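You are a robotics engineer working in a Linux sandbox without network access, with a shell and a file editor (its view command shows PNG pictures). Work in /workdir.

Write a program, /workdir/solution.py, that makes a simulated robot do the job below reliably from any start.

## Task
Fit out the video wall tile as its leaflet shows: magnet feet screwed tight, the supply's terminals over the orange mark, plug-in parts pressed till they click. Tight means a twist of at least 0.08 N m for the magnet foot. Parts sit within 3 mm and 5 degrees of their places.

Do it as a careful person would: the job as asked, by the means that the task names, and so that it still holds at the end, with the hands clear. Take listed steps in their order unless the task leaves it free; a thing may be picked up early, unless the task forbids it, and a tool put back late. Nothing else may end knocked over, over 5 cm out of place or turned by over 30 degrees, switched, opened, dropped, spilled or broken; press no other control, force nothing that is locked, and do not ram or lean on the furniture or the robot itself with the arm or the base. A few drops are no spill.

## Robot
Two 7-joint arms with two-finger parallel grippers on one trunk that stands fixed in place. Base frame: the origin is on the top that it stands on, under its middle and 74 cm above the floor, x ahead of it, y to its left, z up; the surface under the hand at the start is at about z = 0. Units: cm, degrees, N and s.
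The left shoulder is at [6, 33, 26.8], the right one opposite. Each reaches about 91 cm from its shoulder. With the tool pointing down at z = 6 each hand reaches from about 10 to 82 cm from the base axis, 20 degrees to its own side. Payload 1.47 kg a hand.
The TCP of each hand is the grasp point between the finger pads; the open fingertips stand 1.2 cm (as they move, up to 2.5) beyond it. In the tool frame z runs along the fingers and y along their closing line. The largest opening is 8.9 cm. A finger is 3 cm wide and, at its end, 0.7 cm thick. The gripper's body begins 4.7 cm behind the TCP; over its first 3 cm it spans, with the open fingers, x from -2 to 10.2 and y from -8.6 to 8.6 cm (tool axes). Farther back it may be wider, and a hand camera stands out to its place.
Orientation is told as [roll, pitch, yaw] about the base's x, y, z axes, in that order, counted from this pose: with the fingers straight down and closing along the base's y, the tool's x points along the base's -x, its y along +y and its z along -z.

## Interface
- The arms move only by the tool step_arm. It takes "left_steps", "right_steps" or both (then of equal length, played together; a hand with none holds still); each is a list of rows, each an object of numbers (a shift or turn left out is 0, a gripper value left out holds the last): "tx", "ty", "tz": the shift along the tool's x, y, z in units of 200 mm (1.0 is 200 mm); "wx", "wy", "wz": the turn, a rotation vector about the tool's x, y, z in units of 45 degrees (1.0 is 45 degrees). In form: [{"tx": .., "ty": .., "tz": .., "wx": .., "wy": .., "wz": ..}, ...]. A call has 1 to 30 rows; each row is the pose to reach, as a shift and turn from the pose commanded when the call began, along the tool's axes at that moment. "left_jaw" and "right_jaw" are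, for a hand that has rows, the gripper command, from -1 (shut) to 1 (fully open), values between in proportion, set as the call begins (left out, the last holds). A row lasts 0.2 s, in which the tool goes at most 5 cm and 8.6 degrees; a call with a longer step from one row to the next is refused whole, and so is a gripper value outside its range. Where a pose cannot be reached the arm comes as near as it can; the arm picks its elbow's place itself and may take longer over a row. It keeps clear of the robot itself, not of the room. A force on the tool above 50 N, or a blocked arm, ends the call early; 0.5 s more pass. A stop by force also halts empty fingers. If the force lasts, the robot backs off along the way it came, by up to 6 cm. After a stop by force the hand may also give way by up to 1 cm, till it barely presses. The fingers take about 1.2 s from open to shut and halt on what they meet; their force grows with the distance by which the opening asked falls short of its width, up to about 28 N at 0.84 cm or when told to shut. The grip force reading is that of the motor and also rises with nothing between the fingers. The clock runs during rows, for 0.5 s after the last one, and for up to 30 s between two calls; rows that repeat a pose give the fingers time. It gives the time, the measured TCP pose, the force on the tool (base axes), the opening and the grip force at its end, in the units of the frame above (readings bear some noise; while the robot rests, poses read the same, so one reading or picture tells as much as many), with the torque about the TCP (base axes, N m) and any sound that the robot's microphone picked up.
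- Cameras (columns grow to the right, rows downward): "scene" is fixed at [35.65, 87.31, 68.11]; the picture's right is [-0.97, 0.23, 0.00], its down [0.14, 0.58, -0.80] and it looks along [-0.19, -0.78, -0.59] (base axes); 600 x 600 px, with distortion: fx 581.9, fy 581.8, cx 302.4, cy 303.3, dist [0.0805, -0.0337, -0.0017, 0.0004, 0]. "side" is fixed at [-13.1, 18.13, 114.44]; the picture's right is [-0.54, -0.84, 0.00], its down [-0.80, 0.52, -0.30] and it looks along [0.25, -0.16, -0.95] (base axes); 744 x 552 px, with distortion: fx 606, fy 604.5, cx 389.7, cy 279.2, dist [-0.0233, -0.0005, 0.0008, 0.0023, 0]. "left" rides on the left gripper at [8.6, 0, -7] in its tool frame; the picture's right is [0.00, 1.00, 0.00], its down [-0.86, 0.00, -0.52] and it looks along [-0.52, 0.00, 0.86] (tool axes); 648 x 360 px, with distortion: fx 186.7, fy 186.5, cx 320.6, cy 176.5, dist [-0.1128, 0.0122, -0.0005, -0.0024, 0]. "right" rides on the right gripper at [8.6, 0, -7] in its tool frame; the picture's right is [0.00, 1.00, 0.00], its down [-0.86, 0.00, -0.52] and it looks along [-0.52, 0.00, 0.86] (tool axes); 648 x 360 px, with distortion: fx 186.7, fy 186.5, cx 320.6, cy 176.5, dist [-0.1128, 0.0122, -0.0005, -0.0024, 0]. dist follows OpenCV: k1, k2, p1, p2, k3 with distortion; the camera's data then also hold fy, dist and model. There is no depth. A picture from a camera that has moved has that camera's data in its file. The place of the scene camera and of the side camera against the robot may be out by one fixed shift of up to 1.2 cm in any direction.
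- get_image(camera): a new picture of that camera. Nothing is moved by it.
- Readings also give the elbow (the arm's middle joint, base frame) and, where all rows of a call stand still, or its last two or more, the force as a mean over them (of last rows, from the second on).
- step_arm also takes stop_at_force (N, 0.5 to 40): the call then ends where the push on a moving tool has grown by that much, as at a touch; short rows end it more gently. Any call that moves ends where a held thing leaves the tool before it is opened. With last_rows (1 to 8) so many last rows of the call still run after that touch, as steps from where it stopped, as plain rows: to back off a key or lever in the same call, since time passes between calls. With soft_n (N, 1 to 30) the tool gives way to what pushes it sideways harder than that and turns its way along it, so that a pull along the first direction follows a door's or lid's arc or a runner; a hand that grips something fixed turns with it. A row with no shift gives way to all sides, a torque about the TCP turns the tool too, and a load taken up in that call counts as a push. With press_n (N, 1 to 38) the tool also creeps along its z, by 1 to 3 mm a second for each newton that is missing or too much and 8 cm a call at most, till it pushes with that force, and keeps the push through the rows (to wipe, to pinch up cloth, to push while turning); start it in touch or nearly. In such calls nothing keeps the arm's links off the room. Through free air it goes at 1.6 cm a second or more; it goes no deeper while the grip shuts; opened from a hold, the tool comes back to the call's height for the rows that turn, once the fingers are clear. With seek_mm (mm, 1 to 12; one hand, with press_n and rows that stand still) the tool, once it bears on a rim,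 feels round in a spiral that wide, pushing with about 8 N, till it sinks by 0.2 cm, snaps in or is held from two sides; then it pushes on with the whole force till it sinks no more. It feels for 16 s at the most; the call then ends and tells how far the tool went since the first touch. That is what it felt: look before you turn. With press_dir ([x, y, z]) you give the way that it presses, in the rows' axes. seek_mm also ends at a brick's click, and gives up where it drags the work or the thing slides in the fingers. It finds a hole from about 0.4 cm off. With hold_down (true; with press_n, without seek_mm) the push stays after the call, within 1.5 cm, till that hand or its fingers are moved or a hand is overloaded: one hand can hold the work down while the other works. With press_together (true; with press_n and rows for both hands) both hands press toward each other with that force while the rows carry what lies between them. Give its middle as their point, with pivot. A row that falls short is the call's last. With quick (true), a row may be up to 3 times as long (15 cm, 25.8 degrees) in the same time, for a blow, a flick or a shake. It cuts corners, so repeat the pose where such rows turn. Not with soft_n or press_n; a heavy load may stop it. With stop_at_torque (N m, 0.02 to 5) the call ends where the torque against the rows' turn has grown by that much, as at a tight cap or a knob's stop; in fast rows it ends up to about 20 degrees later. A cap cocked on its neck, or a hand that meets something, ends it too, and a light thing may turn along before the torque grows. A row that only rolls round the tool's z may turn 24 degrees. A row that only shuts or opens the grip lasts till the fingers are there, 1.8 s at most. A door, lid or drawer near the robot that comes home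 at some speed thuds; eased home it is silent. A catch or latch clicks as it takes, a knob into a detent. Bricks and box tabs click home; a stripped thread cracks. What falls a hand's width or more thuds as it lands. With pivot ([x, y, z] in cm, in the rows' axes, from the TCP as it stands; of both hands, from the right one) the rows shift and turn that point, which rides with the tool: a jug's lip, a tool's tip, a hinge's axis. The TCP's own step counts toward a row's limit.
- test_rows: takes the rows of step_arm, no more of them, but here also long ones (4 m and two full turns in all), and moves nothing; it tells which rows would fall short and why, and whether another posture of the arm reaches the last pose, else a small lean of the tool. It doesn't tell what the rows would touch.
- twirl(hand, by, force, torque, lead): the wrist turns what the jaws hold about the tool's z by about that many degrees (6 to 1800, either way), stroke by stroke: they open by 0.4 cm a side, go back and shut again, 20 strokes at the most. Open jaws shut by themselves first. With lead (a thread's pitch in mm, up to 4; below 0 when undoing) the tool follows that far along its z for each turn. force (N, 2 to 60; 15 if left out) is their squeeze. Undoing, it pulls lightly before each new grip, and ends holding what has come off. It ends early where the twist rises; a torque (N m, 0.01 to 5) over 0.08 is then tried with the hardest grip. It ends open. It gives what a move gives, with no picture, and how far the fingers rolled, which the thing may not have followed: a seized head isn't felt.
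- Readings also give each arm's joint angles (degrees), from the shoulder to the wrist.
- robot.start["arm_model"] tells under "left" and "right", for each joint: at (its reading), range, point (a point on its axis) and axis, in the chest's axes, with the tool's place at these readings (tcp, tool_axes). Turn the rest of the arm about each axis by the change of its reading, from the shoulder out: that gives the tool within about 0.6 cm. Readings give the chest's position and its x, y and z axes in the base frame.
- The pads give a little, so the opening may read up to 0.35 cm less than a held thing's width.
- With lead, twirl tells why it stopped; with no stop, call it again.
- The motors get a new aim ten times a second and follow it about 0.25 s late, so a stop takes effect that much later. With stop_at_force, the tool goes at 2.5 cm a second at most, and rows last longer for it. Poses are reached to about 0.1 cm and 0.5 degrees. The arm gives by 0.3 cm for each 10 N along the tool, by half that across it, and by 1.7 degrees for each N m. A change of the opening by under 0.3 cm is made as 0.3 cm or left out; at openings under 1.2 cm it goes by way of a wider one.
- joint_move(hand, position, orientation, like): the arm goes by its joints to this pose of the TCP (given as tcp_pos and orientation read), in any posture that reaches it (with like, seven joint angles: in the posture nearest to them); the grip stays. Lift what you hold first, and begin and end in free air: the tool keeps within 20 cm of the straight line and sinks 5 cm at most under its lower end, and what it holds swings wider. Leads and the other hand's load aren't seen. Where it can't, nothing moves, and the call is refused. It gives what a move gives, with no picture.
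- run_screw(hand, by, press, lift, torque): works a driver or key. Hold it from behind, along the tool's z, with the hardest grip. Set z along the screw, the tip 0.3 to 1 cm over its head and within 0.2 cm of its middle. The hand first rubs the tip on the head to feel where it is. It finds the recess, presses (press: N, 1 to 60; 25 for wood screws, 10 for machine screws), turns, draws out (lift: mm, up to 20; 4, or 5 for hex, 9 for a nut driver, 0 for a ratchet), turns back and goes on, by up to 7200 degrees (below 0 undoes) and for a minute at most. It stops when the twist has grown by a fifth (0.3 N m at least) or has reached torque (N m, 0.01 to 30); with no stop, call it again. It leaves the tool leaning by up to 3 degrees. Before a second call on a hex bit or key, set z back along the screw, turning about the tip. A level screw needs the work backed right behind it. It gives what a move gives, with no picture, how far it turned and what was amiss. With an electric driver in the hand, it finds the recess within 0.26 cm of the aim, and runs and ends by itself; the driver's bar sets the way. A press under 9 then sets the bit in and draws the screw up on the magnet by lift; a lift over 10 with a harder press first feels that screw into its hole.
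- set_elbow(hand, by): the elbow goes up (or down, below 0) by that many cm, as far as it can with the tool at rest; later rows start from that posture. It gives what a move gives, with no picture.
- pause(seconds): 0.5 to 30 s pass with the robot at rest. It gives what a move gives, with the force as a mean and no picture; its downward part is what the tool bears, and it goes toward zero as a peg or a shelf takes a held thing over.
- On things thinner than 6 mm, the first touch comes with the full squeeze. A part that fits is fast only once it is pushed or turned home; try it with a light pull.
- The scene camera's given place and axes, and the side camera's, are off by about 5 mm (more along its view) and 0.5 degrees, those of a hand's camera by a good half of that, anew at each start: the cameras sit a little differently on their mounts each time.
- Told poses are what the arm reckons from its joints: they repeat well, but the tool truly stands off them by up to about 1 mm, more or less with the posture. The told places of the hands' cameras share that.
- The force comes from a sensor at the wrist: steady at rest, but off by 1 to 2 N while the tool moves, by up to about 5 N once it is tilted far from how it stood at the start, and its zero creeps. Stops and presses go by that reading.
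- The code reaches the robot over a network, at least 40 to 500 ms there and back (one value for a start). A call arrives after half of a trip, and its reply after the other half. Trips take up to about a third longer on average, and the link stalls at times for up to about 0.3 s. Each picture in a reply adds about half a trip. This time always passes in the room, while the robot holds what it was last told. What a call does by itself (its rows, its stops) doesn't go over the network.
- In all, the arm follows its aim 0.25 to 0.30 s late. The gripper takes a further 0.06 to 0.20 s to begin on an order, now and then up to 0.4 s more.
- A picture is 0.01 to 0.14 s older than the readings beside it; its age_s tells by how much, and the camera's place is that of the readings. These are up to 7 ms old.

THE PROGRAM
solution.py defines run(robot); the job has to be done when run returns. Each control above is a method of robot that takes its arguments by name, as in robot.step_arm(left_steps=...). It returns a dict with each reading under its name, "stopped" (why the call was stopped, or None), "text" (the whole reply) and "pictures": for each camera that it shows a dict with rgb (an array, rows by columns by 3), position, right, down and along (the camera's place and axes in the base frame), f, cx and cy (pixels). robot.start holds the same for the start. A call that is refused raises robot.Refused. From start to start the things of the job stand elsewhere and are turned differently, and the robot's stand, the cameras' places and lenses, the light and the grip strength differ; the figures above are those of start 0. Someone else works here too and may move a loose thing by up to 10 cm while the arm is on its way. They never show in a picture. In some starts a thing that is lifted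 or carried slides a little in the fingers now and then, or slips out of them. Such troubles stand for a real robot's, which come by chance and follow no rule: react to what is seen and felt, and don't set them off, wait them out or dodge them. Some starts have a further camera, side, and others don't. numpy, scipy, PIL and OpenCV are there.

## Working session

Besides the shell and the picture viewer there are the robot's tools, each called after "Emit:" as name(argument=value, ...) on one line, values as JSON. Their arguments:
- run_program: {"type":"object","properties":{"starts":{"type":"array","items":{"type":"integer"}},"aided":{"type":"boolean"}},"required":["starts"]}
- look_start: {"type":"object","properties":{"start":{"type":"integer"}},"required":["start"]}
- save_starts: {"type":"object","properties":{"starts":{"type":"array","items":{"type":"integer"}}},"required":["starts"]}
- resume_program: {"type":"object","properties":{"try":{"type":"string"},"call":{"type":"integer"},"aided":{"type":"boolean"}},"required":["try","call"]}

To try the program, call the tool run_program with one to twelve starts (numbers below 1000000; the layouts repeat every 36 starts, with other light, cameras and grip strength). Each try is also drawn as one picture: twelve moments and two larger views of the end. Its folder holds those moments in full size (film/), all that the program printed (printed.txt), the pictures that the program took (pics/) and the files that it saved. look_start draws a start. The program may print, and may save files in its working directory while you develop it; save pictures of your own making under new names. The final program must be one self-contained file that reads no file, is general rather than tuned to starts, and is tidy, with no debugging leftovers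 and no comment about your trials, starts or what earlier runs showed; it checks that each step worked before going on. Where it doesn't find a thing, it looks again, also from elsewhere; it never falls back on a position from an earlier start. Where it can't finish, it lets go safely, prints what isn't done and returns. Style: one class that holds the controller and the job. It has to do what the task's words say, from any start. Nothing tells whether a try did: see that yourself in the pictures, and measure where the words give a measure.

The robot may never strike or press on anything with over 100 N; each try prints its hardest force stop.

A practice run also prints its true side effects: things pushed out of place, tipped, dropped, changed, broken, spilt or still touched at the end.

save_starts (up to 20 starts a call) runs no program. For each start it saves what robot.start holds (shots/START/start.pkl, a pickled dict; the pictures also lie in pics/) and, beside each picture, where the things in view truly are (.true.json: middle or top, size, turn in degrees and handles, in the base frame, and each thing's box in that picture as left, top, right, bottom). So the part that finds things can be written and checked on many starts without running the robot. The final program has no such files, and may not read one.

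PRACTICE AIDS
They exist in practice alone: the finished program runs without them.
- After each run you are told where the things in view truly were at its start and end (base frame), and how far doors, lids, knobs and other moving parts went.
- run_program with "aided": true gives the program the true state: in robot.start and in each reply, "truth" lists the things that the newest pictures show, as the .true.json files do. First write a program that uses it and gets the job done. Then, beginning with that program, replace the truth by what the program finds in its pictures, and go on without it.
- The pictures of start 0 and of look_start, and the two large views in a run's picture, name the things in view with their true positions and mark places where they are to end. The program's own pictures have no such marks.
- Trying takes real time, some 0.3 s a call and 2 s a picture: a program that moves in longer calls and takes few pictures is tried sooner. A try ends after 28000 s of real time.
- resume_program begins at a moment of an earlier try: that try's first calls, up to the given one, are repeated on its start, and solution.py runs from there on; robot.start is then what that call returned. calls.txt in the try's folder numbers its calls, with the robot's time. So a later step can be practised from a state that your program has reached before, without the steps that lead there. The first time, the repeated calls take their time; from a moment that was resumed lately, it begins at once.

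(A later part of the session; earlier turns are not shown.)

```bash
cd /workdir && cat src/c_things.py src/e_class.py src/f_motion.py
```

```text
# ---------------------------------------------------------------------- the things of the job

def resting(body, turn=np.eye(3), period=360):
    """A way to rest on level ground, and how that looks from above. The look repeats after period degrees."""
    corners = body.corners @ turn.T
    low, high = corners.min(0), corners.max(0)
    bulk = turn @ np.mean(max(body.boxes, key=lambda box: np.prod(box[1] - box[0])), axis=0)
    place = pose((*-bulk[:2], -low[2]), turn)
    length = np.linalg.norm((high - low)[:2])
    scale = int(np.clip(round(18 / length), 2, 4))
    return Record(body=body, pose=place, period=period, scale=scale, height=0.8 * (high - low)[2], kind=None,
                  picture=top_view(body, place, scale, 0.6), yaws=np.arange(0, period or 1, 10 if length > 9 else 15 if length > 4 else 30))


def grasps(use, width, tips, along=(0, 0, -1), closing=(0, 1, 0)):
    """Tool poses in a part's frame, with the camera to either side.

    The fingertips stand at one of the points tips, and the fingers point along a direction. use says what the
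    grasp is good for: to fit the part, to give it to the other hand, or only to move it.
    """
    turn = axes(np.cross(closing, along), along)
    return [Record(use=use, width=width, cost=0.5 * (rank > 0),
                   pose=pose(tip, turn @ rot("z", flip)) @ pose((0, 0, -tip_depth(width))))
            for rank, tip in enumerate(np.reshape(tips, (-1, 3))) for flip in (0, 180)]


def awkward(grasp):
    """Other forms of a grasp for tight places: with an end of the fingertips, and leaning about that end."""
    to_tips = pose((0, 0, tip_depth(grasp.width)))
    return [Record(use="move", width=grasp.width, cost=grasp.cost + 0.5, pose=grasp.pose @ to_tips @ pose((-0.45 * side, 0, 0))
                   @ pose(turn=rot("y", side * lean)) @ pose((1.5 * side, 0, 0)) @ inv(to_tips))
            for side in (-1, 1) for lean in (0, 15, 30, 45)]


def kind(name, rests, seats=(), holds=(), rim=0.8, joint="plugged"):
    """A kind of thing. The first rest is the one in which it is fitted.

    Seats are in the tile's frame and lie rim below the top of their sockets.
    """
    body, period = rests[0].body, rests[0].period
    low, high = body.corners.min(0), body.corners.max(0)
    radius = np.linalg.norm((high - low)[1:]) / 2
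    made = Record(name=name, rests=rests, body=body, seats=[flat(*seat) for seat in seats], rim=rim, joint=joint,
                  grasps=list(holds) + [other for grasp in holds if grasp.use == "move" for other in awkward(grasp)],
                  turns=np.array([flat(0, 0, 0, yaw) for yaw in range(0, 360, period or 15)]),
                  balls=np.array([(x, 0, body.middle[2], radius) for x in np.linspace(low[0] + 0.8, high[0] - 0.8, 5)]))
    for rest in rests:
        rest.kind = made
    return made


# Where a hand waits before it closes in on a part: on the table, and in the other hand.
HOVER = pose((0, 0, -6))
STAND_OFF = (pose((-4, 0, -6)), pose((0.5, 0, -2.5)))
# Spots round the tile, in its frame, from which the whole table is seen.
SPOTS = ((-25, -36), (-2, -36), (21, -36), (-25, -12), (-25, 12), (-25, 36), (-2, 36), (21, 36))
MOUNT = pose((8.6, 0, -7), axes((0, 1, 0), (-0.5175, 0, 0.8557)))
OPEN_PADS = shape(slab("black", 1.45, 0.375, -2.95, 1.06, both(0, 4.845)),
                  slab(None, 1.55, 0.4, -3.2, 0.5, both(0, 5.5)), slab(None, 1.7, 3.2, -7, -2.5, both(0, 7.7)))

# The tile's frame lies on the table under its middle; x runs from the power sockets to the pins' sockets.
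TILE = shape(
    slab("grey", 12.2, 12.2, 0, 2.4),
    slab("grey", 1, 1, 2.4, 3.4, mirrored(10.1, 10.1)), drum("black", 0.21, 3.4, 3.41, mirrored(10.1, 10.1)),
    slab("yellow", 0.92, 0.92, 2.4, 3.4, both(10.6, 5.2)), drum("black", 0.32, 3.4, 3.41, both(10.6, 5.2)),
    slab("grey", 1, 1, 2.4, 3.4, both(7, 4.4)), slab("black", 0.51, 0.51, 3.4, 3.41, both(6.97, 4.39)),
    slab("white", 2.12, 5.24, 2.98, 2.99, (1.4, 0)), slab("black", 1.61, 0.2, 2.99, 3, both(1.4, 4)),
    slab("grey", 1.8, 0.9, 2.4, 3.4, both(0, 10.15)), slab("black", 1.25, 0.51, 3.4, 3.41, both(0, 10.15)),
    slab("grey", 2.45, 0.2, 2.4, 3.6, both(1.4, 5.8)), slab("grey", 2.6, 0.15, 2.4, 3.4, both(-5.2, 7.25)),
    slab("grey", 0.15, 1.85, 2.4, 3.4, both(-2.8, 5.35) + both(-7.6, 5.35)),
    slab("orange", 1.93, 0.63, 2.4, 2.43, (-5.2, -6.1)), slab("blue", 1.52, 1.52, 2.4, 3.4, (-10.2, 4.6)),
    slab("white", 1.52, 1.52, 3.39, 3.4, (-10.2, -4.6)), drum("dark", 0.91, 3.4, 3.41, (-10.2, -4.6)),
    slab(None, 0.2, 12.5, 0, 3, mirrored(12.3, 0)), slab(None, 12.5, 0.2, 0, 3, mirrored(0, 12.3)),
    slab(None, 13.3, 13.3, 0, 0.8), spacing=0.4)
TILE_REST = resting(TILE)
FIXTURE = shape(slab("silver", 13.3, 13.3, 0, 0.8), slab("grey", 0.2, 12.5, 0, 3, mirrored(12.3, 0)),
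                slab("grey", 12.5, 0.2, 0, 3, mirrored(0, 12.3)), slab("silver", 0.45, 1.95, 0, 2.8, mirrored(13, 10.5)),
                slab("silver", 1.95, 0.45, 0, 2.8, mirrored(10.5, 13)), spacing=9)
# The leaflet leans away from the tile; its frame lies in the middle of its lower edge, with z up along its face.
LEAFLET = shape(slab("white", 0.15, 21, 0, 30.5, (0.15, 0)), spacing=1.0)
LEAFLET_STAND = shape(slab("silver", 9.6, 21, 0, 0.2, (9.7, 0)), spacing=9)
LEAFLET_LEAN = pose((0, 0, 0.1), rot("y", 30))
HOLDERS = (
    kind("magnet holder", [resting(shape(
        slab("white", 4.87, 8.08, 0, 1.3), drum("dark", 0.3, 1.3, 1.31, mirrored(2.7, 5.57) + mirrored(2.7, 0))), period=180)]),
    kind("lock holder", [resting(shape(
        slab("white", 5.85, 6.85, 0, 1.3), slab("grey", 1.25, 0.5, 1.3, 1.31, both(-2.58, 3.28)),
        slab("grey", 0.5, 0.5, 1.3, 1.31, both(3.56, 4.4))))]))

# A part's frame lies under its middle as it is fitted, with x along its length.
SIDE, X, Z, FROM_SIDE = rot("x", 90), (1, 0, 0), (0, 0, 1), (0, -1, 0)
FOOT = shape(drum("dark", 0.2, 0, 0.7), drum("steel", 0.98, 0.7, 2.28), drum("silver", 0.98, 2.28, 2.29),
             drum("dark", 0.68, 2.29, 2.3))
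LYING_FOOT = shape(drum("dark", 0.2, 0, 0.7), drum("silver", 0.98, 0.7, 2.29), drum("black", 0.68, 2.29, 2.3))
BOARD = shape(slab("green", 5.4, 2.3, 0.6, 0.8), slab("dark", 3.3, 1.74, 0.8, 1.3),
              slab("black", 2.44, 0.17, 1.3, 1.31, both(0, 1.19)), slab("silver", 0.7, 1.74, 0.8, 1.7, mirrored(4.55, 0)),
              slab(None, 0.15, 1.5, 0, 0.6, mirrored(4, 0)))
CARD = shape(slab("blue", 3.4, 1.8, 0.52, 0.7), slab("silver", 1.55, 1.5, 0.7, 1.53),
             slab("dark", 0.53, 0.66, 0.7, 0.8, mirrored(2.48, 0)), slab(None, 2.3, 0.12, 0, 0.52, both(0, 1.19)))
COVER = shape(slab("yellow", 6.45, 2.9, 0, 3))
SUPPLY = shape(slab("steel", 7, 2.2, 0, 2.44), slab("silver", 7, 2.2, 2.44, 2.45),
               slab("orange", 0.72, 2.05, 2.45, 2.9, (6.28, 0)))
INLET, OUTLET = (shape(drum(colour, 0.85, 0, 0.8), drum(colour, 1.3, 0.8, 2.78), drum("dark", 0.9, 2.78, 2.79),
                       drum(colour, 0.5, 2.79, 2.8)) for colour in ("blue", "white"))
LOCK = shape(slab("red", 2.65, 0.8, 0.8, 2.08), slab("silver", 1.22, 0.48, 0, 0.8))
PIN = shape(drum("gold", 0.27, 0, 0.8), drum("gold", 0.62, 0.8, 2.1), drum("gold", 0.62, 2.1, 2.9, taper=0.42))
HANDLE = shape(slab("orange", 5.05, 0.7, 2.85, 4.17), slab("orange", 0.62, 0.68, 0.8, 2.85, mirrored(4.43, 0)),
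               slab("silver", 0.48, 0.48, 0, 0.8, mirrored(4.4, 0)))


def from_above(width, height, slide=0.0):
    """The grasps of an upright part: in its middle or a little to either end."""
    return (grasps("fit", width, [(x, 0, height) for x in dict.fromkeys((0, slide, -slide))])
            + grasps("move", width, (0, 0, height)))


# The parts in the leaflet's order.
PARTS = (
    kind("magnet foot", [resting(FOOT, period=0), resting(LYING_FOOT, SIDE)],
         [(*place, 2.7, 0) for place in mirrored(10.1, 10.1)],
         from_above(1.96, 0.95) + grasps("give", 1.96, (0, -0.7, -0.3), FROM_SIDE, X)
         + grasps("move", 1.96, (0, -0.7, 1.5), FROM_SIDE, X) + grasps("move", 2.3, (0, -0.7, 1.15), FROM_SIDE, Z),
         0.7, "screwed"),
    kind("hub board", [resting(BOARD, period=180)], [(1.4, 0, 2.47, 90)], from_above(4.6, 0.25, 1.5), 0.52),
    kind("receiving card", [resting(CARD, period=180)], [(1.4, 0, 3.27, 90)], from_above(3.0, 0.82), 0.5),
    kind("hub cover", [resting(COVER, period=180)], [(1.4, 0, 2.4, 90)], from_above(5.8, 1.3, 1.5), 1.2, "laid"),
    kind("power supply", [resting(SUPPLY)], [(-5.2, 0, 2.4, -90)], from_above(4.4, 1.2, 1.2), 1.0, "laid"),
    kind("power inlet", [resting(INLET, period=0)], [(-10.2, 4.6, 2.6, 0)], from_above(2.6, 1.2)),
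    kind("power outlet", [resting(OUTLET, period=0)], [(-10.2, -4.6, 2.6, 0)], from_above(2.6, 1.2)),
    kind("side lock", [resting(LOCK, period=180), resting(LOCK, SIDE)], [(0, side * 10.15, 2.6, 0) for side in (-1, 1)],
         from_above(1.6, 1.0) + grasps("give", 5.3, [(0, -0.55, 0.5), (0, -0.55, 1.4)], FROM_SIDE, X)
         + grasps("move", 5.3, (0, -0.55, 1.4), FROM_SIDE, X) + grasps("move", 2.08, (0, -0.55, 1.04), FROM_SIDE, Z)),
    kind("locating pin", [resting(PIN, period=0), resting(PIN, SIDE)], [(10.6, side * 5.2, 2.6, 0) for side in (-1, 1)],
         from_above(1.24, 1.0) + grasps("give", 0.54, (0, -0.42, -0.87), FROM_SIDE, X)
         + grasps("move", 1.24, (0, -0.42, 1.45), FROM_SIDE, X) + grasps("move", 2.9, (0, -0.42, 1.45), FROM_SIDE, Z)),
    kind("carrying handle", [resting(HANDLE, period=180), resting(HANDLE, SIDE)], [(6.97, 0, 2.6, 90)],
         from_above(1.4, 2.7) + grasps("give", 1.24, [(x, -0.48, 1.1) for x in (-4.43, 4.43)], FROM_SIDE, X)
         + grasps("move", 1.32, [(x, -0.48, 3.51) for x in (0, -2, 2)], FROM_SIDE, Z)
         + grasps("move", 1.24, [(x, -0.48, 1.1) for x in (-4.43, 4.43)], FROM_SIDE, X)))


class Setback(Exception):
    """A step did not work."""


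class TileFitter:
    """Finds the tile and its parts with the hand cameras and fits them one after the other."""

    def __init__(self, robot):
        self.robot = robot
        self.state = robot.start
        self.random = np.random.default_rng(0)
        self.arms = {hand: self.read_arm(hand) for hand in HANDS}
        self.homes = {hand: self.home_postures(hand) for hand in HANDS}
        self.cameras = {hand: Record(mount=MOUNT, gain=np.ones(3), frames=[], table=[]) for hand in HANDS}
        self.held = dict.fromkeys(HANDS)
        self.tile = self.leaflet = None
        self.holders, self.loose, self.fitted = [], [], []
        self.sounds, self.unloaded = "", np.zeros(3)

    def log(self, *words):
        print(f"[{self.state['time']:.0f} s]", *words)

    def note(self, *words):
        pass

    # ------------------------------------------------------------------ kinematics

    def read_arm(self, hand):
        """The arm's joint axes and spheres, turned back to zero joint angles."""
        model = self.state["arm_model"][hand]
        frame = pose(self.state["chest position"], np.array(self.state["chest axes"]).T)
        directions, points = [], []
        for axis, point, angle in zip(model["axis"], model["point"], model["at"]):
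            directions.append(frame[:3, :3] @ unit(axis))
            points.append(carry(frame, point))
            frame = frame @ pose(point) @ pose(turn=rot(axis, -angle)) @ pose(-np.array(point))
        tool = frame @ pose(model["tcp"], Rotation.from_matrix(np.array(model["tool_axes"]).T).as_matrix())
        mirror = np.array([1, 1 if hand == "right" else -1, 1])
        balls = np.array([(*(points[0] + centre * mirror), radius, link) for link, first, last, radius in LINKS
                          for centre in np.linspace(first, last, 2 + (np.linalg.norm(np.subtract(first, last)) > 6))])
        cross = np.array([np.cross(np.eye(3), axis) for axis in directions])
        return Record(axes=np.array(directions), points=np.array(points), tool=tool, cross=cross,
                      limits=np.array(model["range"]), balls=balls[:, :4], links=balls[:, 4].astype(int))

    def link_frames(self, hand, joints):
        arm = self.arms[hand]
        angles = np.radians(np.atleast_2d(joints))[..., None, None]
        steps = np.zeros(angles.shape[:2] + (4, 4))
        steps[..., :3, :3] = np.eye(3) + np.sin(angles) * arm.cross + (1 - np.cos(angles)) * (arm.cross @ arm.cross)
        steps[..., :3, 3] = arm.points - (steps[..., :3, :3] @ arm.points[..., None])[..., 0]
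        steps[..., 3, 3] = 1
        frames = np.tile(np.eye(4), (len(steps), 8, 1, 1))
        for joint in range(7):
            frames[:, joint + 1] = frames[:, joint] @ steps[:, joint]
        return frames

    def forward(self, hand, joints):
        return self.link_frames(hand, joints)[:, 7] @ self.arms[hand].tool

    def inverse(self, hand, goals, joints, swivel=1.0):
        """Joint angles for tool poses, from seeds; also tells which were reached within the joints' ranges."""
        arm = self.arms[hand]
        goals = np.broadcast_to(goals, (len(joints), 4, 4))
        joints, missed = np.array(joints, float), np.ones(len(joints))
        mobility = np.array([1, 1, swivel, 1, 1, 1, 1])
        busy = np.arange(len(joints))
        for _ in range(30):
            frames = self.link_frames(hand, joints[busy])
            tool = frames[:, 7] @ arm.tool
            turn = goals[busy, :3, :3] @ tool[:, :3, :3].transpose(0, 2, 1)
            error = np.c_[(goals[busy, :3, 3] - tool[:, :3, 3]) / 30, Rotation.from_matrix(turn).as_rotvec()]
            missed[busy] = np.linalg.norm(error, axis=1)
            direction = (frames[:, :7, :3, :3] @ arm.axes[..., None])[..., 0]
            point = (frames[:, :7, :3, :3] @ arm.points[..., None])[..., 0] + frames[:, :7, :3, 3]
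            lever = np.cross(direction, tool[:, None, :3, 3] - point) / 30
            jacobian = np.concatenate([lever, direction], 2) * mobility[:, None]
            error *= np.minimum(1, 0.6 / np.maximum(missed[busy], 1e-9))[:, None]
            square = jacobian.transpose(0, 2, 1) @ jacobian + 0.002 * np.eye(6)
            joints[busy] += np.degrees((jacobian @ np.linalg.solve(square, error[..., None]))[..., 0]) * mobility
            joints[busy, :6] = np.clip(joints[busy, :6], arm.limits[:6, 0] + 4, arm.limits[:6, 1] - 4)
            busy = busy[missed[busy] > 1e-3]
            if not len(busy):
                break
        joints[:, 6] = (joints[:, 6] + 180) % 360 - 180
        return joints, (missed < 3e-3) & (np.abs(joints[:, 6]) < arm.limits[6, 1] - 12)

    def postures(self, hand, goals):
        """Elbow-up joint angles for tool poses; close to the arm's own foot, with the wrist flipped over."""
        arm, goals = self.arms[hand], np.reshape(goals, (-1, 4, 4))
        sense = np.sign(arm.axes[0, 2])

        def solve(seeds, targets):
            unrolled = self.forward(hand, seeds)[:, :3, :3].transpose(0, 2, 1) @ targets[:, :3, :3]
            seeds[:, 6] = sense * np.degrees(np.arctan2(unrolled[:, 1, 0] - unrolled[:, 0, 1],
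                                                        unrolled[:, 0, 0] + unrolled[:, 1, 1]))
            return self.inverse(hand, targets, seeds, 0.12)

        wrist = goals[:, :3, 3] - 24.7 * goals[:, :3, 2] - arm.points[0]
        bearing, reach, still = sense * heading(wrist.T), np.hypot(wrist[:, 0], wrist[:, 1]), np.zeros(len(goals))
        joints, reached = solve(np.c_[bearing, np.interp(reach, (20, 70), (-45, 50)), still,
                                      np.interp(reach, (20, 70), (165, 60)), still, still + 65, still], goals)
        strain = np.where(reached, self.strain(joints), 99)
        for swivel in np.array([50, 70, 92]) * (1 if hand == "right" else -1):
            near = np.flatnonzero((reach < 26) & (strain > 2))
            if len(near):
                seeds = np.tile([1.1 * swivel, -20, -swivel, 158, 145 * np.sign(swivel), -33, 0], (len(near), 1))
                seeds[:, 0] += bearing[near]
                flipped, found = solve(seeds, goals[near])
                found &= self.strain(flipped) < strain[near]
                joints[near[found]], strain[near[found]] = flipped[found], self.strain(flipped)[found]
        return joints, strain < 99

    def home_postures(self, hand):
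        """Where an arm waits: high and out to its own side, or turned to the back to leave all the room."""
        turns = [rot("z", bearing if hand == "left" else -bearing) for bearing in (60, 160)]
        return self.postures(hand, [pose(self.arms[hand].points[0] + turn @ (reach, 0, 12), turn @ rot("z", 180) @ DOWN)
                                    for turn, reach in zip(turns, (34, 42))])[0]

    def strain(self, joints):
        """How awkward postures are: near a joint's end, stretched out or with a straight wrist."""
        folded = np.maximum(-50 - np.atleast_2d(joints)[:, 1], 0) / 8
        joints = np.abs(np.atleast_2d(joints))
        return (np.maximum(joints[:, 6] - 125, 0) / 35 + np.maximum(joints[:, 3] - 160, 0) / 15
                + np.maximum(55 - joints[:, 3], 0) / 20 + np.maximum(30 - joints[:, 5], 0) / 15
                + joints[:, 2] / 90 + np.clip(joints[:, 4] - 90, 0, 20) / 40 + np.maximum(joints[:, 4] - 150, 0) / 15
                + folded)

    # ------------------------------------------------------------------ clearance

    def hand_spheres(self, hand, width=None):
        """Spheres in the tool frame of the gripper at an opening, or else of it as it is and of what it holds."""
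        balls = [finger_spheres(self.width(hand) if width is None else width), HAND_BODY + (0, 0, 0, 0.4)]
        part = self.held[hand] if width is None else None
        if part is not None:
            own = part.kind.balls
            balls.append(np.c_[carry(part.in_hand, own[:, :3]), own[:, 3]])
        return np.vstack(balls)

    def arm_spheres(self, hand, joints, width=None):
        """Centres, radii and link numbers of all spheres of an arm; the hand counts as link 7."""
        arm, own = self.arms[hand], self.hand_spheres(hand, width)
        points = np.vstack([arm.balls[:, :3], carry(arm.tool, own[:, :3])])
        links = np.r_[arm.links, [7] * len(own)]
        frames = self.link_frames(hand, joints)[:, links]
        centres = (frames[..., :3, :3] @ points[..., None])[..., 0] + frames[..., :3, 3]
        return centres, np.r_[arm.balls[:, 3], own[:, 3]], links

    def arm_clearance(self, hand, joints, other, width=None):
        """Gap between an arm and the other one."""
        centres, radii, links = self.arm_spheres(hand, joints, width)
        return sphere_gaps(centres[:, links >= 2], radii[links >= 2], *self.arm_spheres(OTHER[hand], other)[:2])

    def robot_clearance(self, hand, joints, width=None, other=None):
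        """Gap between an arm and itself, the trunk and the other arm (at its present or at given joint angles)."""
        centres, radii, links = self.arm_spheres(hand, joints, width)
        moving, outer, inner = links >= 2, links >= 5, links <= 2
        return np.minimum.reduce([
            self.arm_clearance(hand, joints, self.joints(OTHER[hand]) if other is None else other, width),
            sphere_gaps(centres[:, moving], radii[moving], TRUNK[:, :3], TRUNK[:, 3]),
            sphere_gaps(centres[:, outer], radii[outer], centres[:, inner], radii[inner])])

    def room_clearance(self, hand, joints, blocks, width=None):
        centres, radii, links = self.arm_spheres(hand, joints, width)
        moving = links >= 3
        return (box_distances(centres[:, moving], blocks) - (radii + (links < 7))[moving]).min(axis=1)

    def clearance(self, hand, joints, blocks, width=None, other=None):
        return np.minimum(self.room_clearance(hand, joints, blocks, width),
                          self.robot_clearance(hand, joints, width, other))

    def room(self):
        """The wall behind the leaflet, the leaflet and the neighbour's work."""
        if self.tile is None:
            return [block(np.eye(4), (42, -200, 0), (200, 200, 27)), block(np.eye(4), (62, -200, 0), (200, 200, 200))]
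        return [block(self.tile, (36.3, -200, 0), (200, 200, 200)),
                block(self.leaflet @ LEAFLET_LEAN, (-0.2, -21.3, 0), (1, 21.3, 30.8)),
                block(self.leaflet, (10, -17, 0), (20, 17, 17)), block(self.tile, (-10.9, 45.8, 0), (0, 57, 1.2)),
                block(self.tile, (-8, 49.5, 0), (8.5, 57, 3.5)), block(self.tile, (-25, 57.5, 0), (40, 200, 13)),
                block(self.tile, (14, 57.5, 0), (40, 200, 27))]

    def obstacles(self):
        """What a travelling arm keeps away from."""
        blocks = self.room() + [block(np.eye(4), (-200, -200, -50), (200, 200, 3))]
        return blocks + ([] if self.tile is None else [block(self.tile, (-13.5, -13.5, 0), (13.5, 13.5, 5.5))])

    # ------------------------------------------------------------------ moving

    def joints(self, hand):
        return np.array(self.state[hand + "_joint angles"], float)

    def tool(self, hand):
        turn = Rotation.from_euler("xyz", self.state[hand + "_orientation"], degrees=True).as_matrix()
        return pose(self.state[hand + "_tcp_pos"], turn @ DOWN)

    def width(self, hand):
        return float(self.state[hand + "_width"])

    def force(self, hand):
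        return np.array(self.state[hand + "_wrist_force"], float)

    def call(self, name, **arguments):
        self.state = getattr(self.robot, name)(**arguments)
        self.sounds += str(self.state.get("heard", ""))
        for hand, part in self.held.items():
            if part and (self.width(hand) < 0.6 * part.width - 0.1
                         or f"({hand} hand): the held thing left" in (self.state["stopped"] or "")):
                self.held[hand] = None
                self.lose(part, self.tool(hand)[:3, 3])
                raise Setback("it slipped out of the fingers")
        return self.state

    def rows(self, hand, goal, speed, turn_speed=7.5):
        """Rows of a straight move from the measured pose; speeds are per row."""
        step = inv(self.tool(hand)) @ goal
        shift, turn = step[:3, 3], Rotation.from_matrix(step[:3, :3]).as_rotvec(degrees=True)
        count = int(np.clip(np.ceil(max(np.linalg.norm(shift) / speed, np.linalg.norm(turn) / turn_speed)), 1, 28))
        values = np.r_[shift / 20, turn / 45]
        return [dict(zip(("tx", "ty", "tz", "wx", "wy", "wz"), map(float, values * row / count)))
                for row in range(1, count + 1)]

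    def glide(self, hand, goal, speed=3.0, opening=None, **options):
        """A straight move; tells whether the tool arrived."""
        options[hand + "_steps"] = self.rows(hand, goal, speed)
        if opening is not None:
            options[hand + "_jaw"] = float(np.clip(2 * opening / OPEN - 1, -1, 1))
        stopped = self.call("step_arm", **options)["stopped"]
        distance, angle = gap(self.tool(hand), goal)
        return not stopped and distance < 0.3 and angle < 2

    def can_glide(self, hand, *goals):
        steps = [self.rows(hand, goal, np.inf, np.inf)[-1] for goal in goals]
        return "fall short" not in self.robot.test_rows(**{hand + "_steps": steps})["text"]

    def set_jaws(self, hand, opening):
        self.call("step_arm", **{hand + "_steps": [{}], hand + "_jaw": float(np.clip(2 * opening / OPEN - 1, -1, 1))})

    def route(self, hand, goal, blocks):
        """Postures to pass through on straight lines in joint space, or None."""
        start = self.joints(hand)
        ends = self.clearance(hand, np.array([start, goal]), blocks)

        def clear(first, second):
            line = np.linspace(first, second, 3 + int(np.abs((second - first) * (1, 1, .5, .7, .4, .4, .2)).max() / 2.5))
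            line = line[1:-1]
            tools = self.forward(hand, np.vstack([line, start, goal]))
            away = [np.linalg.norm(tools[:-2, :3, 3] - end[:3, 3], axis=1) for end in tools[-2:]]
            need = np.minimum.reduce([np.full(len(line), 2.2), ends[0] - 0.5 + 0.15 * away[0],
                                      ends[1] - 0.5 + 0.15 * away[1]])
            return (all((self.clearance(hand, line[first_row::4], blocks) >= need[first_row::4]).all()
                        for first_row in range(min(4, len(line)))) and (tools[:-2, 2, 2] < 0.3).all())

        if clear(start, goal):
            return [goal]
        raised = [pose((0, 0, up)) @ tool for tool in self.forward(hand, np.array([start, goal])) for up in (6, 14)]
        lifted, reached = self.inverse(hand, np.array(raised), np.repeat([start, goal], 2, axis=0))
        share = self.random.uniform(-0.15, 1.15, (260, 1))
        extra = start + share * (goal - start) + self.random.normal(size=(260, 7)) * (22, 18, 6, 18, 12, 16, 50)
        limits = self.arms[hand].limits
        nodes = np.vstack([lifted[reached], np.clip(extra, limits[:, 0] + 12, limits[:, 1] - 8)])
        nodes = nodes[self.clearance(hand, nodes, blocks) > 2.2][:70]
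        nodes = np.vstack([start, goal, nodes])
        length = np.linalg.norm((nodes[:, None] - nodes) * (1, 1, 1, 1, .6, .6, .3), axis=2) + 25
        checked = set()
        for _ in range(400):
            cost, before = csgraph.dijkstra(length, indices=0, return_predecessors=True)
            if cost[1] > 1e4:
                break
            path = [1]
            while path[-1]:
                path.append(before[path[-1]])
            for leg in zip(path[1:], path):
                if leg not in checked and not clear(*nodes[list(leg)]):
                    length[leg] = length[leg[::-1]] = 1e5
                    break
                checked.add(leg)
            else:
                return list(nodes[path[-2::-1]])
        return None

    def hop(self, hand, first, second, goal=None):
        """Goes by the joints, in halves where the tool would swing far off the straight line."""
        line = self.forward(hand, np.linspace(first, second, 9))
        places = line[:, :3, 3]
        swing = np.linalg.norm(places - np.linspace(places[0], places[-1], 9), axis=1).max()
        if swing > 12 or places[:, 2].min() < min(places[0, 2], places[-1, 2]) - 3:
            middle = (first + second) / 2
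            return self.hop(hand, first, middle) and self.hop(hand, middle, second, goal)
        goal = line[-1] if goal is None else goal
        angles = Rotation.from_matrix(goal[:3, :3] @ DOWN).as_euler("xyz", degrees=True)
        try:
            reply = self.call("joint_move", hand=hand, position=goal[:3, 3].tolist(), orientation=angles.tolist(),
                              like=second.tolist())
        except self.robot.Refused as refusal:
            self.log("refused", hand, goal[:3, 3], second, refusal)
            return False
        if reply["stopped"] or np.abs(self.joints(hand) - second).max() > 12:
            self.log("hop off", hand, reply["stopped"], self.joints(hand), second)
        return not reply["stopped"] and gap(self.tool(hand), goal)[0] < 1

    def travel(self, hand, joints, goal=None):
        """Takes an arm to a posture through free air."""
        for _ in range(3):
            path = self.route(hand, joints, self.obstacles())
            if path and all(self.hop(hand, self.joints(hand), node, goal if node is path[-1] else None)
                            for node in path):
                return True
        return False

    def waits_at(self, hand):
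        """The home posture that an arm is in, if any."""
        return [home for home in self.homes[hand] if np.abs(self.joints(hand) - home).max() < 10]

    def go(self, hand, joints, goal=None):
        """Travels once the other arm has made way."""
        other = OTHER[hand]
        lower = self.inverse(hand, self.forward(hand, joints) @ inv(HOVER), [joints])[0]
        homes = self.waits_at(other) + list(self.homes[other])
        home = max(homes, key=lambda home: min(self.arm_clearance(hand, np.vstack([joints, lower]), home).min(), 5))
        return (np.abs(self.joints(other) - home).max() < 10 or self.travel(other, home)) and self.travel(hand, joints, goal)
```

```bash
cd /workdir && cat src/g_look.py src/h_find.py src/i_plan.py
```

```text
    # ------------------------------------------------------------------ looking

    def viewpoint(self, hand, joints, other, tool=None):
        """A hand camera's place and what hides things from it, with the arms in the given postures."""
        tool, width = (self.forward(hand, joints)[0], OPEN) if tool is None else (tool, self.width(hand))
        picture = self.robot.start["pictures"][hand]
        own, own_radii, links = self.arm_spheres(hand, joints, OPEN)
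        far, far_radii, far_links = self.arm_spheres(OTHER[hand], other, OPEN)
        beyond_fingers = (far_links < 7) | (far_radii > 2.2)
        balls = np.vstack([np.c_[own[0], own_radii][links < 6], np.c_[far[0], far_radii][beyond_fingers], TRUNK])
        screens = [(gripper_shape(width), tool),
                   (gripper_shape(self.width(OTHER[hand])), self.forward(OTHER[hand], other)[0])]
        if self.leaflet is not None:
            screens.append((LEAFLET, self.leaflet @ LEAFLET_LEAN))
        return Record(hand=hand, tool=tool, camera=tool @ self.cameras[hand].mount, screens=screens, balls=balls,
                      focal=np.array([picture["f"], picture["fy"]]), centre=np.array([picture["cx"], picture["cy"]]),
                      lens=picture["dist"], size=np.array(picture["rgb"].shape[1::-1]))

    def take_picture(self, hand):
        self.call("pause", seconds=0.5)
        return self.robot.get_image(camera=hand)["pictures"][hand]["rgb"]

    def see(self, hand):
        rgb = cv2.GaussianBlur(np.float32(self.take_picture(hand)), (0, 0), 0.5)
        if self.width(hand) > OPEN - 0.05 and len(self.cameras[hand].frames) < 8:
            self.calibrate(hand, rgb)
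        view = self.viewpoint(hand, self.joints(hand), self.joints(OTHER[hand]), self.tool(hand))
        view.tones = self.develop(hand, rgb)
        return view

    def develop(self, hand, rgb):
        """A picture's tones, exposed so that the table has its usual brightness."""
        rgb = rgb * np.float32(self.cameras[hand].gain)
        some = rgb[10:290:4, 80:570:4].reshape(-1, 3)
        table = some[is_table(tone(some))]
        return tone(rgb * (sum(PALETTE["table"]) / np.percentile(table.sum(1), 60) if len(table) > 400 else 1))

    def calibrate(self, hand, rgb):
        """Takes a camera's colour balance from the table and its seat on the hand from the open fingers."""
        camera = self.cameras[hand]
        camera.frames.append(rgb)
        middle = rgb[20:190:3, 150:500:3].reshape(-1, 3)
        camera.table += list(middle[is_table(tone(middle))])
        if len(camera.table) > 200:
            camera.gain = PALETTE["table"] / np.median(camera.table, axis=0)
        view = self.viewpoint(hand, self.joints(hand), self.joints(OTHER[hand]), np.eye(4))
        view.camera, view.screens, view.balls = MOUNT, [], np.zeros((0, 4))
        view.tones = tone(np.mean(camera.frames, axis=0) * camera.gain)
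        pads, support = align(OPEN_PADS, np.eye(4), [view], (0.3, 0.3, 0.3, 0, 0, 0),
                              reaches=(12, 8, 5, 3, 2, 1.5))
        if support > 0.7:
            camera.mount = inv(pads) @ MOUNT

    def look_at(self, point, distance, hands=HANDS, unlike=None):
        """A picture of a point from as steeply above as can be; with unlike, from another side than that view."""
        point, options = np.array(point, float), []
        back = pose(-carry(MOUNT, distance * unit((0, -0.36, 1))))
        tools = np.array([pose(point, rot("z", yaw) @ rot("x", roll) @ rot("y", -lean) @ DOWN) @ back
                          for yaw in range(0, 360, 30)
                          for lean, roll in ((-8, 0), (10, 0), (28, 0), (0, 25), (0, -25))])
        sights = unit((tools @ MOUNT)[:, :3, 3] - point)
        slant = np.degrees(np.arccos(sights[:, 2])) / 15
        if unlike is not None:
            apart = np.degrees(np.arccos(np.clip(sights @ unit(unlike.camera[:3, 3] - point), -1, 1)))
            slant += np.maximum(35 - apart, 0) / 5
        for hand in hands:
            joints, reached = self.postures(hand, tools)
            cost = slant + self.strain(joints) + np.abs(joints - self.joints(hand)).max(1) / 150
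            cost += (not self.waits_at(OTHER[hand])) + (self.arm_clearance(hand, joints, self.homes[OTHER[hand]][0]) < 6)
            reached &= self.clearance(hand, joints, self.obstacles(), OPEN, self.homes[OTHER[hand]][1]) > 1.5
            options += [(cost[index], hand, joints[index]) for index in np.flatnonzero(reached)]
        around = point + [(0, 0, 0), (1.5, 0, 0), (-1.5, 0, 0), (0, 1.5, 0), (0, -1.5, 0)]
        for _, hand, joints in sorted(options, key=lambda option: option[0])[:25]:
            if visible(self.viewpoint(hand, joints, self.homes[OTHER[hand]][1]), around).all() and self.go(hand, joints):
                if self.width(hand) < OPEN - 0.05:
                    self.set_jaws(hand, OPEN)
                return self.see(hand)
        return None

    # ------------------------------------------------------------------ finding things

    def find_tile(self):
        """Finds the tile from high up, then measures it and the leaflet from near."""
        for spot in ((32, -15), (32, -40), (32, 10), (32, -65), (32, 35), (50, -15), (15, -15)):
            view = self.look_at((*spot, 0), 44)
            for find in search(scan(view, [], spot, 90), TILE_REST, 0.45)[:2] if view else []:
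                near = self.look_at(carry(find.place, (-4, 0, 2)), 30) or view
                place, support = align(TILE, find.place, [near], (1, 1, 0, 0, 0, 6), reaches=(8, 6, 4, 3, 2, 1.5))
                if support > 0.45:
                    face, support = align(LEAFLET, place @ pose((15.9, 0, 0)) @ LEAFLET_LEAN, [near, view],
                                          (1.5, 1.5, 0, 0, 0, 2), reaches=(12, 8, 5, 3, 2))
                    self.tile, self.leaflet = place, face @ inv(LEAFLET_LEAN)
                    return
        raise Setback("the tile is not to be found")

    def fixed_things(self):
        return [Record(body=TILE, place=self.tile), Record(body=FIXTURE, place=self.tile),
                Record(body=LEAFLET_STAND, place=self.leaflet)] + self.fitted

    def ground_things(self):
        return self.fixed_things() + self.holders

    def on_bench(self, points):
        """Which points lie over this job's part of the table."""
        local = carry(inv(self.tile), points)
        return ((points[:, 0] > -4.8) & (local[:, 0] < 36) & (local[:, 1] > -56) & (local[:, 1] < 52)
                & (np.abs(local[:, :2]).max(1) > 12.5))

    def near_tile(self, points):
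        return np.abs(carry(inv(self.tile), points)[..., :2]).max(-1) < 16

    def lose(self, part, point):
        """Notes that a part is to be looked for under a point."""
        part.place, part.like, part.lost = flat(*point[:2], 2.4 * self.near_tile(point), 0) @ part.rest.pose, 2, True
        self.loose.append(part)

    def detect(self, looks, size, kinds, known, least, within=None):
        """The things of some kinds in squares of some views. What explains most of a picture is believed first."""
        finds, believed = [], []
        for view, centre in looks:
            patch = scan(view, known, centre, size, within or self.on_bench)
            finds += [find for made in kinds for rest in made.rests for find in search(patch, rest, 0.42)]
        for find in sorted(finds, key=lambda find: -find.gain):
            ray = middle(find) + np.outer(np.arange(-2, 3, 0.4), unit(find.view.camera[:3, 3] - middle(find)))
            if (box_distances(ray, blocks_of(believed)).min() > 0.3
                    and all(np.linalg.norm(middle(find) - middle(thing)) > 1.5 for thing in believed)):
                find.place = align(find.body, find.place, [find.view], (0.4, 0.4, 0, 0, 0, 8), reaches=(3, 2, 1.5))[0]
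                find.like = likeness(find.view, find.body, find.place, known)
                if find.like > least:
                    believed.append(find)
        return believed

    def survey(self, spots):
        """Looks at spots given in the tile's frame and notes all that lies about."""
        points = [carry(self.tile, (*spot, 0)) for spot in spots]
        looks = [(view, point) for point in points for view in [self.look_at(point, 30)] if view]
        self.holders = self.detect(looks, 44, HOLDERS, self.fixed_things(), 0.65)
        self.loose = self.detect(looks, 44, PARTS, self.ground_things(), 0.57)

    def examine(self, thing):
        """Finds a part anew in two near views, and how it rests. None if it is not there or not what it seemed."""
        first = self.look_at(middle(thing), 19)
        if first is None:
            return None
        finds = self.detect([(first, middle(thing))], 30, PARTS, self.ground_things(), 0.55)
        if thing.lost and self.near_tile(middle(thing)):
            finds += self.detect([(first, middle(thing))], 30, [thing.kind], self.ground_things(), 0.45, self.near_tile)
        finds = [find for find in finds if np.linalg.norm((middle(find) - middle(thing))[:2]) < 11]
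        self.loose = finds + [old for old in self.loose if old is not thing
                              and box_distances(middle(old), blocks_of(finds)) > 0.7]
        finds = [find for find in finds if find.kind is thing.kind]
        if not finds:
            return None
        part = min(finds, key=lambda find: np.linalg.norm(middle(find) - middle(thing)) - 20 * find.like)
        part.lost = thing.lost
        second = self.look_at(middle(part), 17, [first.hand], first) or self.look_at(middle(part), 17, unlike=first)
        if self.measure(part, [first, second or first]):
            return part
        self.loose = [old for old in self.loose if old is not part]
        return None

    def measure(self, part, views):
        """Tries each way that a part may rest against two views, and keeps the one that fits best."""
        def looks_right(body, place):
            return np.mean([likeness(view, body, place, self.ground_things()) for view in views])

        sight = views[0].camera[:3, 3] - middle(part)
        lowest = carry(part.place, part.body.corners)[:, 2].min()
        shifts = [pose(sight * (height - lowest) / sight[2]) for height in np.arange(0, lowest + 2.5, 0.3)]
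        stand = max(shifts, key=lambda shift: likeness(views[1], part.body, shift @ part.place, self.ground_things()))
        stand = stand @ part.place @ inv(part.rest.pose)
        trials = []
        for rest in part.kind.rests:
            for yaw in range(0, rest.period or 1, 90 if rest is part.rest or part.rest.period else 30):
                place, support = align(rest.body, stand @ flat(0, 0, 0, yaw) @ rest.pose, views,
                                       (0.4, 0.4, 0.3, 0, 0, 12 if rest.period else 0), reaches=(5, 3, 2, 1.5))
                trials.append((looks_right(rest.body, place) + support, rest, place))
        level_fit, part.rest, part.place = max(trials, key=lambda trial: trial[0])
        part.body = part.rest.body
        spin = 0 if len(part.kind.turns) > 2 else 10
        tilted, support = align(part.body, part.place, views, (0.2, 0.2, 0.2, 10, 10, spin), part.place[:3, :3])
        if gap(tilted, part.place)[1] > 6 and looks_right(part.body, tilted) + support > level_fit + 0.03:
            part.place = tilted
        elif (lowest := carry(part.place, part.body.corners)[:, 2].min()) < 0.25:
            part.place = pose((0, 0, -lowest)) @ part.place
        self.note("measured", part.kind.name, part.rest is part.kind.rests[0], middle(part), np.sort([t[0] for t in trials])[::-1][:2], gap(tilted, part.place)[1], looks_right(part.body, tilted) + support)
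        return level_fit > 1.0

    # ------------------------------------------------------------------ planning

    def surroundings(self, point, without=None):
        """The blocks that a hand at work near a point has to keep off."""
        things = self.ground_things() + [thing for thing in self.loose if thing is not without]
        return self.room() + [item for item in blocks_of(things) if box_distances(point, [item]) < 16]

    def approaches(self, part, place, choices, hands=HANDS):
        """The ways to come down on a part at a place with some grasps, the best first."""
        pairs = [(grasp, turn @ grasp.pose) for grasp in choices for turn in part.kind.turns]
        pairs = [pair for pair in pairs if (place @ pair[1])[2, 2] < -0.65]
        if not pairs:
            return []
        tools, widths = place @ np.array([pair[1] for pair in pairs]), np.array([pair[0].width for pair in pairs])
        blocks, ways = self.surroundings(place[:3, 3], part), []
        gaps = np.zeros((len(tools), 1 + len(PLAY)))
        for width, (column, play) in itertools.product(set(widths), enumerate((0,) + PLAY)):
            balls, chosen = self.hand_spheres(None, width + play), widths == width
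            centres = balls[:, :3] @ tools[chosen, :3, :3].transpose(0, 2, 1) + tools[chosen, None, :3, 3]
            room = np.minimum(box_distances(centres, blocks), centres[..., 2] + 0.7) - balls[:, 3]
            gaps[chosen, column] = np.where((centres[..., 2] - balls[:, 3]).min(1) > 0, room.min(1), -1)
        worth = np.minimum(np.minimum(gaps[:, :1], gaps[:, 1:]), 0.3 * np.array(PLAY))
        free = np.flatnonzero(worth.max(1) > -0.02)
        for hand in hands if len(free) else ():
            low, reached = self.postures(hand, tools[free])
            high, also = self.inverse(hand, tools[free] @ HOVER, low)
            room = np.minimum.reduce([self.robot_clearance(hand, joints, 4, self.homes[OTHER[hand]][1]) for joints in (low, high)]
                                     + [self.room_clearance(hand, joints, self.room(), 4) for joints in (low, high)])
            cost = (np.maximum(self.strain(low), self.strain(high)) + np.maximum(2.5 - room, 0)
                    + 6 * (0.45 - worth[free].max(1)) + np.degrees(np.arccos(-tools[free, 2, 2].clip(-1, 1))) / 15)
            for row in np.flatnonzero(reached & also & (room > 0.3) & (np.abs(high - low).max(1) < 35)):
                grasp, turned = pairs[free[row]]
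                ways.append(Record(hand=hand, grasp=grasp, pose=turned, joints=high[row], cost=cost[row] + grasp.cost,
                                   opening=grasp.width + PLAY[worth[free[row]].argmax()]))
        return sorted(ways, key=lambda way: way.cost)

    def plan(self, part, seats):
        """How to take a part up, and the seat it then goes to, or else the place where it is laid down first."""
        def meant_to(*uses):
            return [grasp for grasp in part.kind.grasps if grasp.use in uses]

        def straight(place):
            plans = [Record(way=way, seat=seat, fit=fit, relay=None, cost=way.cost + fit.cost)
                     for way in self.approaches(part, place, meant_to("fit", "give"))[:60] for seat, fit in fits
                     if (fit.grasp is way.grasp and fit.hand == way.hand
                         or way.grasp.use == "give" and fit.hand != way.hand)]
            return min(plans, key=lambda plan: plan.cost, default=Record(cost=np.inf))

        fits = list({(id(seat), way.hand, id(way.grasp)): (seat, way) for seat in seats for way in
                     self.approaches(part, self.tile @ seat, meant_to("fit"))[::-1]}.values())
        best, least = straight(part.place), min((fit.cost for _, fit in fits), default=0)
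        takes = self.approaches(part, part.place, meant_to("move")) if best.cost > least + 4 else []
        for place in self.free_places(part) if takes else ():
            later = straight(place).cost
            puts = self.approaches(part, place, meant_to("move")) if later < least + 3 else []
            for put in puts:
                way = next((way for way in takes if way.hand == put.hand and way.grasp is put.grasp), None)
                if way and way.cost + put.cost + later + 2 < best.cost:
                    best = Record(way=way, relay=place, cost=way.cost + put.cost + later + 2)
            if best.cost < takes[0].cost + least + 4:
                break
        if np.isinf(best.cost):
            raise Setback("no way to take it to its seat")
        return best

    def free_places(self, part):
        """Poses on the open table where a part may be laid down as it rests now, the handiest first."""
        points = np.array([(x, y, 0.3) for x in range(6, 62, 2) for y in range(-44, 46, 2)])
        points = points[self.on_bench(points)]
        things = self.ground_things() + [thing for thing in self.loose if thing is not part]
        room = np.minimum(box_distances(points, self.room() + blocks_of(things)),
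                          (np.linalg.norm(points[:, None] - TRUNK[:, :3], axis=2) - TRUNK[:, 3]).min(1)) - part.body.radius
        reach = sum(np.abs(np.linalg.norm(points[:, :2] - arm.points[0, :2], axis=1) - 42) for arm in self.arms.values())
        cost = np.where(room > 0.5, reach / 10 - np.minimum(room, 5), np.inf)
        for _ in range(6):
            if np.isinf(cost.min()):
                return
            point = points[cost.argmin()]
            cost[np.linalg.norm(points - point, axis=1) < 8] = np.inf
            for yaw in range(0, part.rest.period or 1, 45) if part.rest.period else (0,):
                yield flat(*point[:2], 0, yaw) @ part.rest.pose

    def meeting(self, giver, fit):
        """Postures in which one hand holds its part out and the other can take it as it is to be fitted."""
        part, taker = self.held[giver], OTHER[giver]
        takes = [part.in_hand @ turn @ fit.grasp.pose for turn in part.kind.turns]
        across = min(abs(take[1, 1]) for take in takes) + 0.05
        takes = [take for take in takes if abs(take[1, 1]) < across]
        toward = 90 if giver == "right" else -90
        turns = [rot("z", toward + yaw) @ rot("y", -lean) @ DOWN @ rot("z", spin)
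                 for yaw in range(-60, 61, 20) for lean in (30, 45, 60, 85) for spin in range(0, 360, 90)]
        points = np.array([(x, y, 13) for x in (22, 30, 38, 46) for y in range(-24, 25, 8)])
        over_tile = np.clip(17 - np.abs(carry(inv(self.tile), points)[:, :2]).max(1), 0, 4) / 4
        pairs = [(pose(point, turn) @ pose(-part.in_hand[:3, 3]), take, extra) for turn in turns for take in takes
                 if (turn @ take[:3, 2])[2] < -0.05 for point, extra in zip(points, over_tile + np.abs(points[:, 1]) / 40)]
        pairs = [pairs[index] for index in self.random.permutation(len(pairs))[:700]]
        gives, takes, cost = (np.array(values) for values in zip(*pairs))
        giving, reached = self.postures(giver, gives)
        taking, also = self.postures(taker, gives @ takes @ STAND_OFF[0])
        closed, near = self.inverse(taker, gives @ takes, taking)
        kept = np.flatnonzero(reached & also & near & (np.abs(closed - taking).max(1) < 25))
        width, blocks = fit.grasp.width + PLAY[0], self.obstacles()
        room = np.minimum.reduce([self.room_clearance(giver, giving[kept], blocks),
                                  self.clearance(taker, taking[kept], blocks, width, giving[kept]),
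                                  self.robot_clearance(giver, giving[kept], None, taking[kept]),
                                  self.room_clearance(taker, closed[kept], blocks, width)])
        cost = (cost[kept] + self.strain(giving[kept]) + self.strain(taking[kept]) + self.strain(closed[kept])
                + np.maximum(3 - room, 0) + np.where(room > 1, 0, np.inf))
        return [Record(give=gives[kept[row]], take=takes[kept[row]], giving=giving[kept[row]], taking=taking[kept[row]],
                       cost=cost[row]) for row in np.argsort(cost)[:4] if np.isfinite(cost[row])]
```

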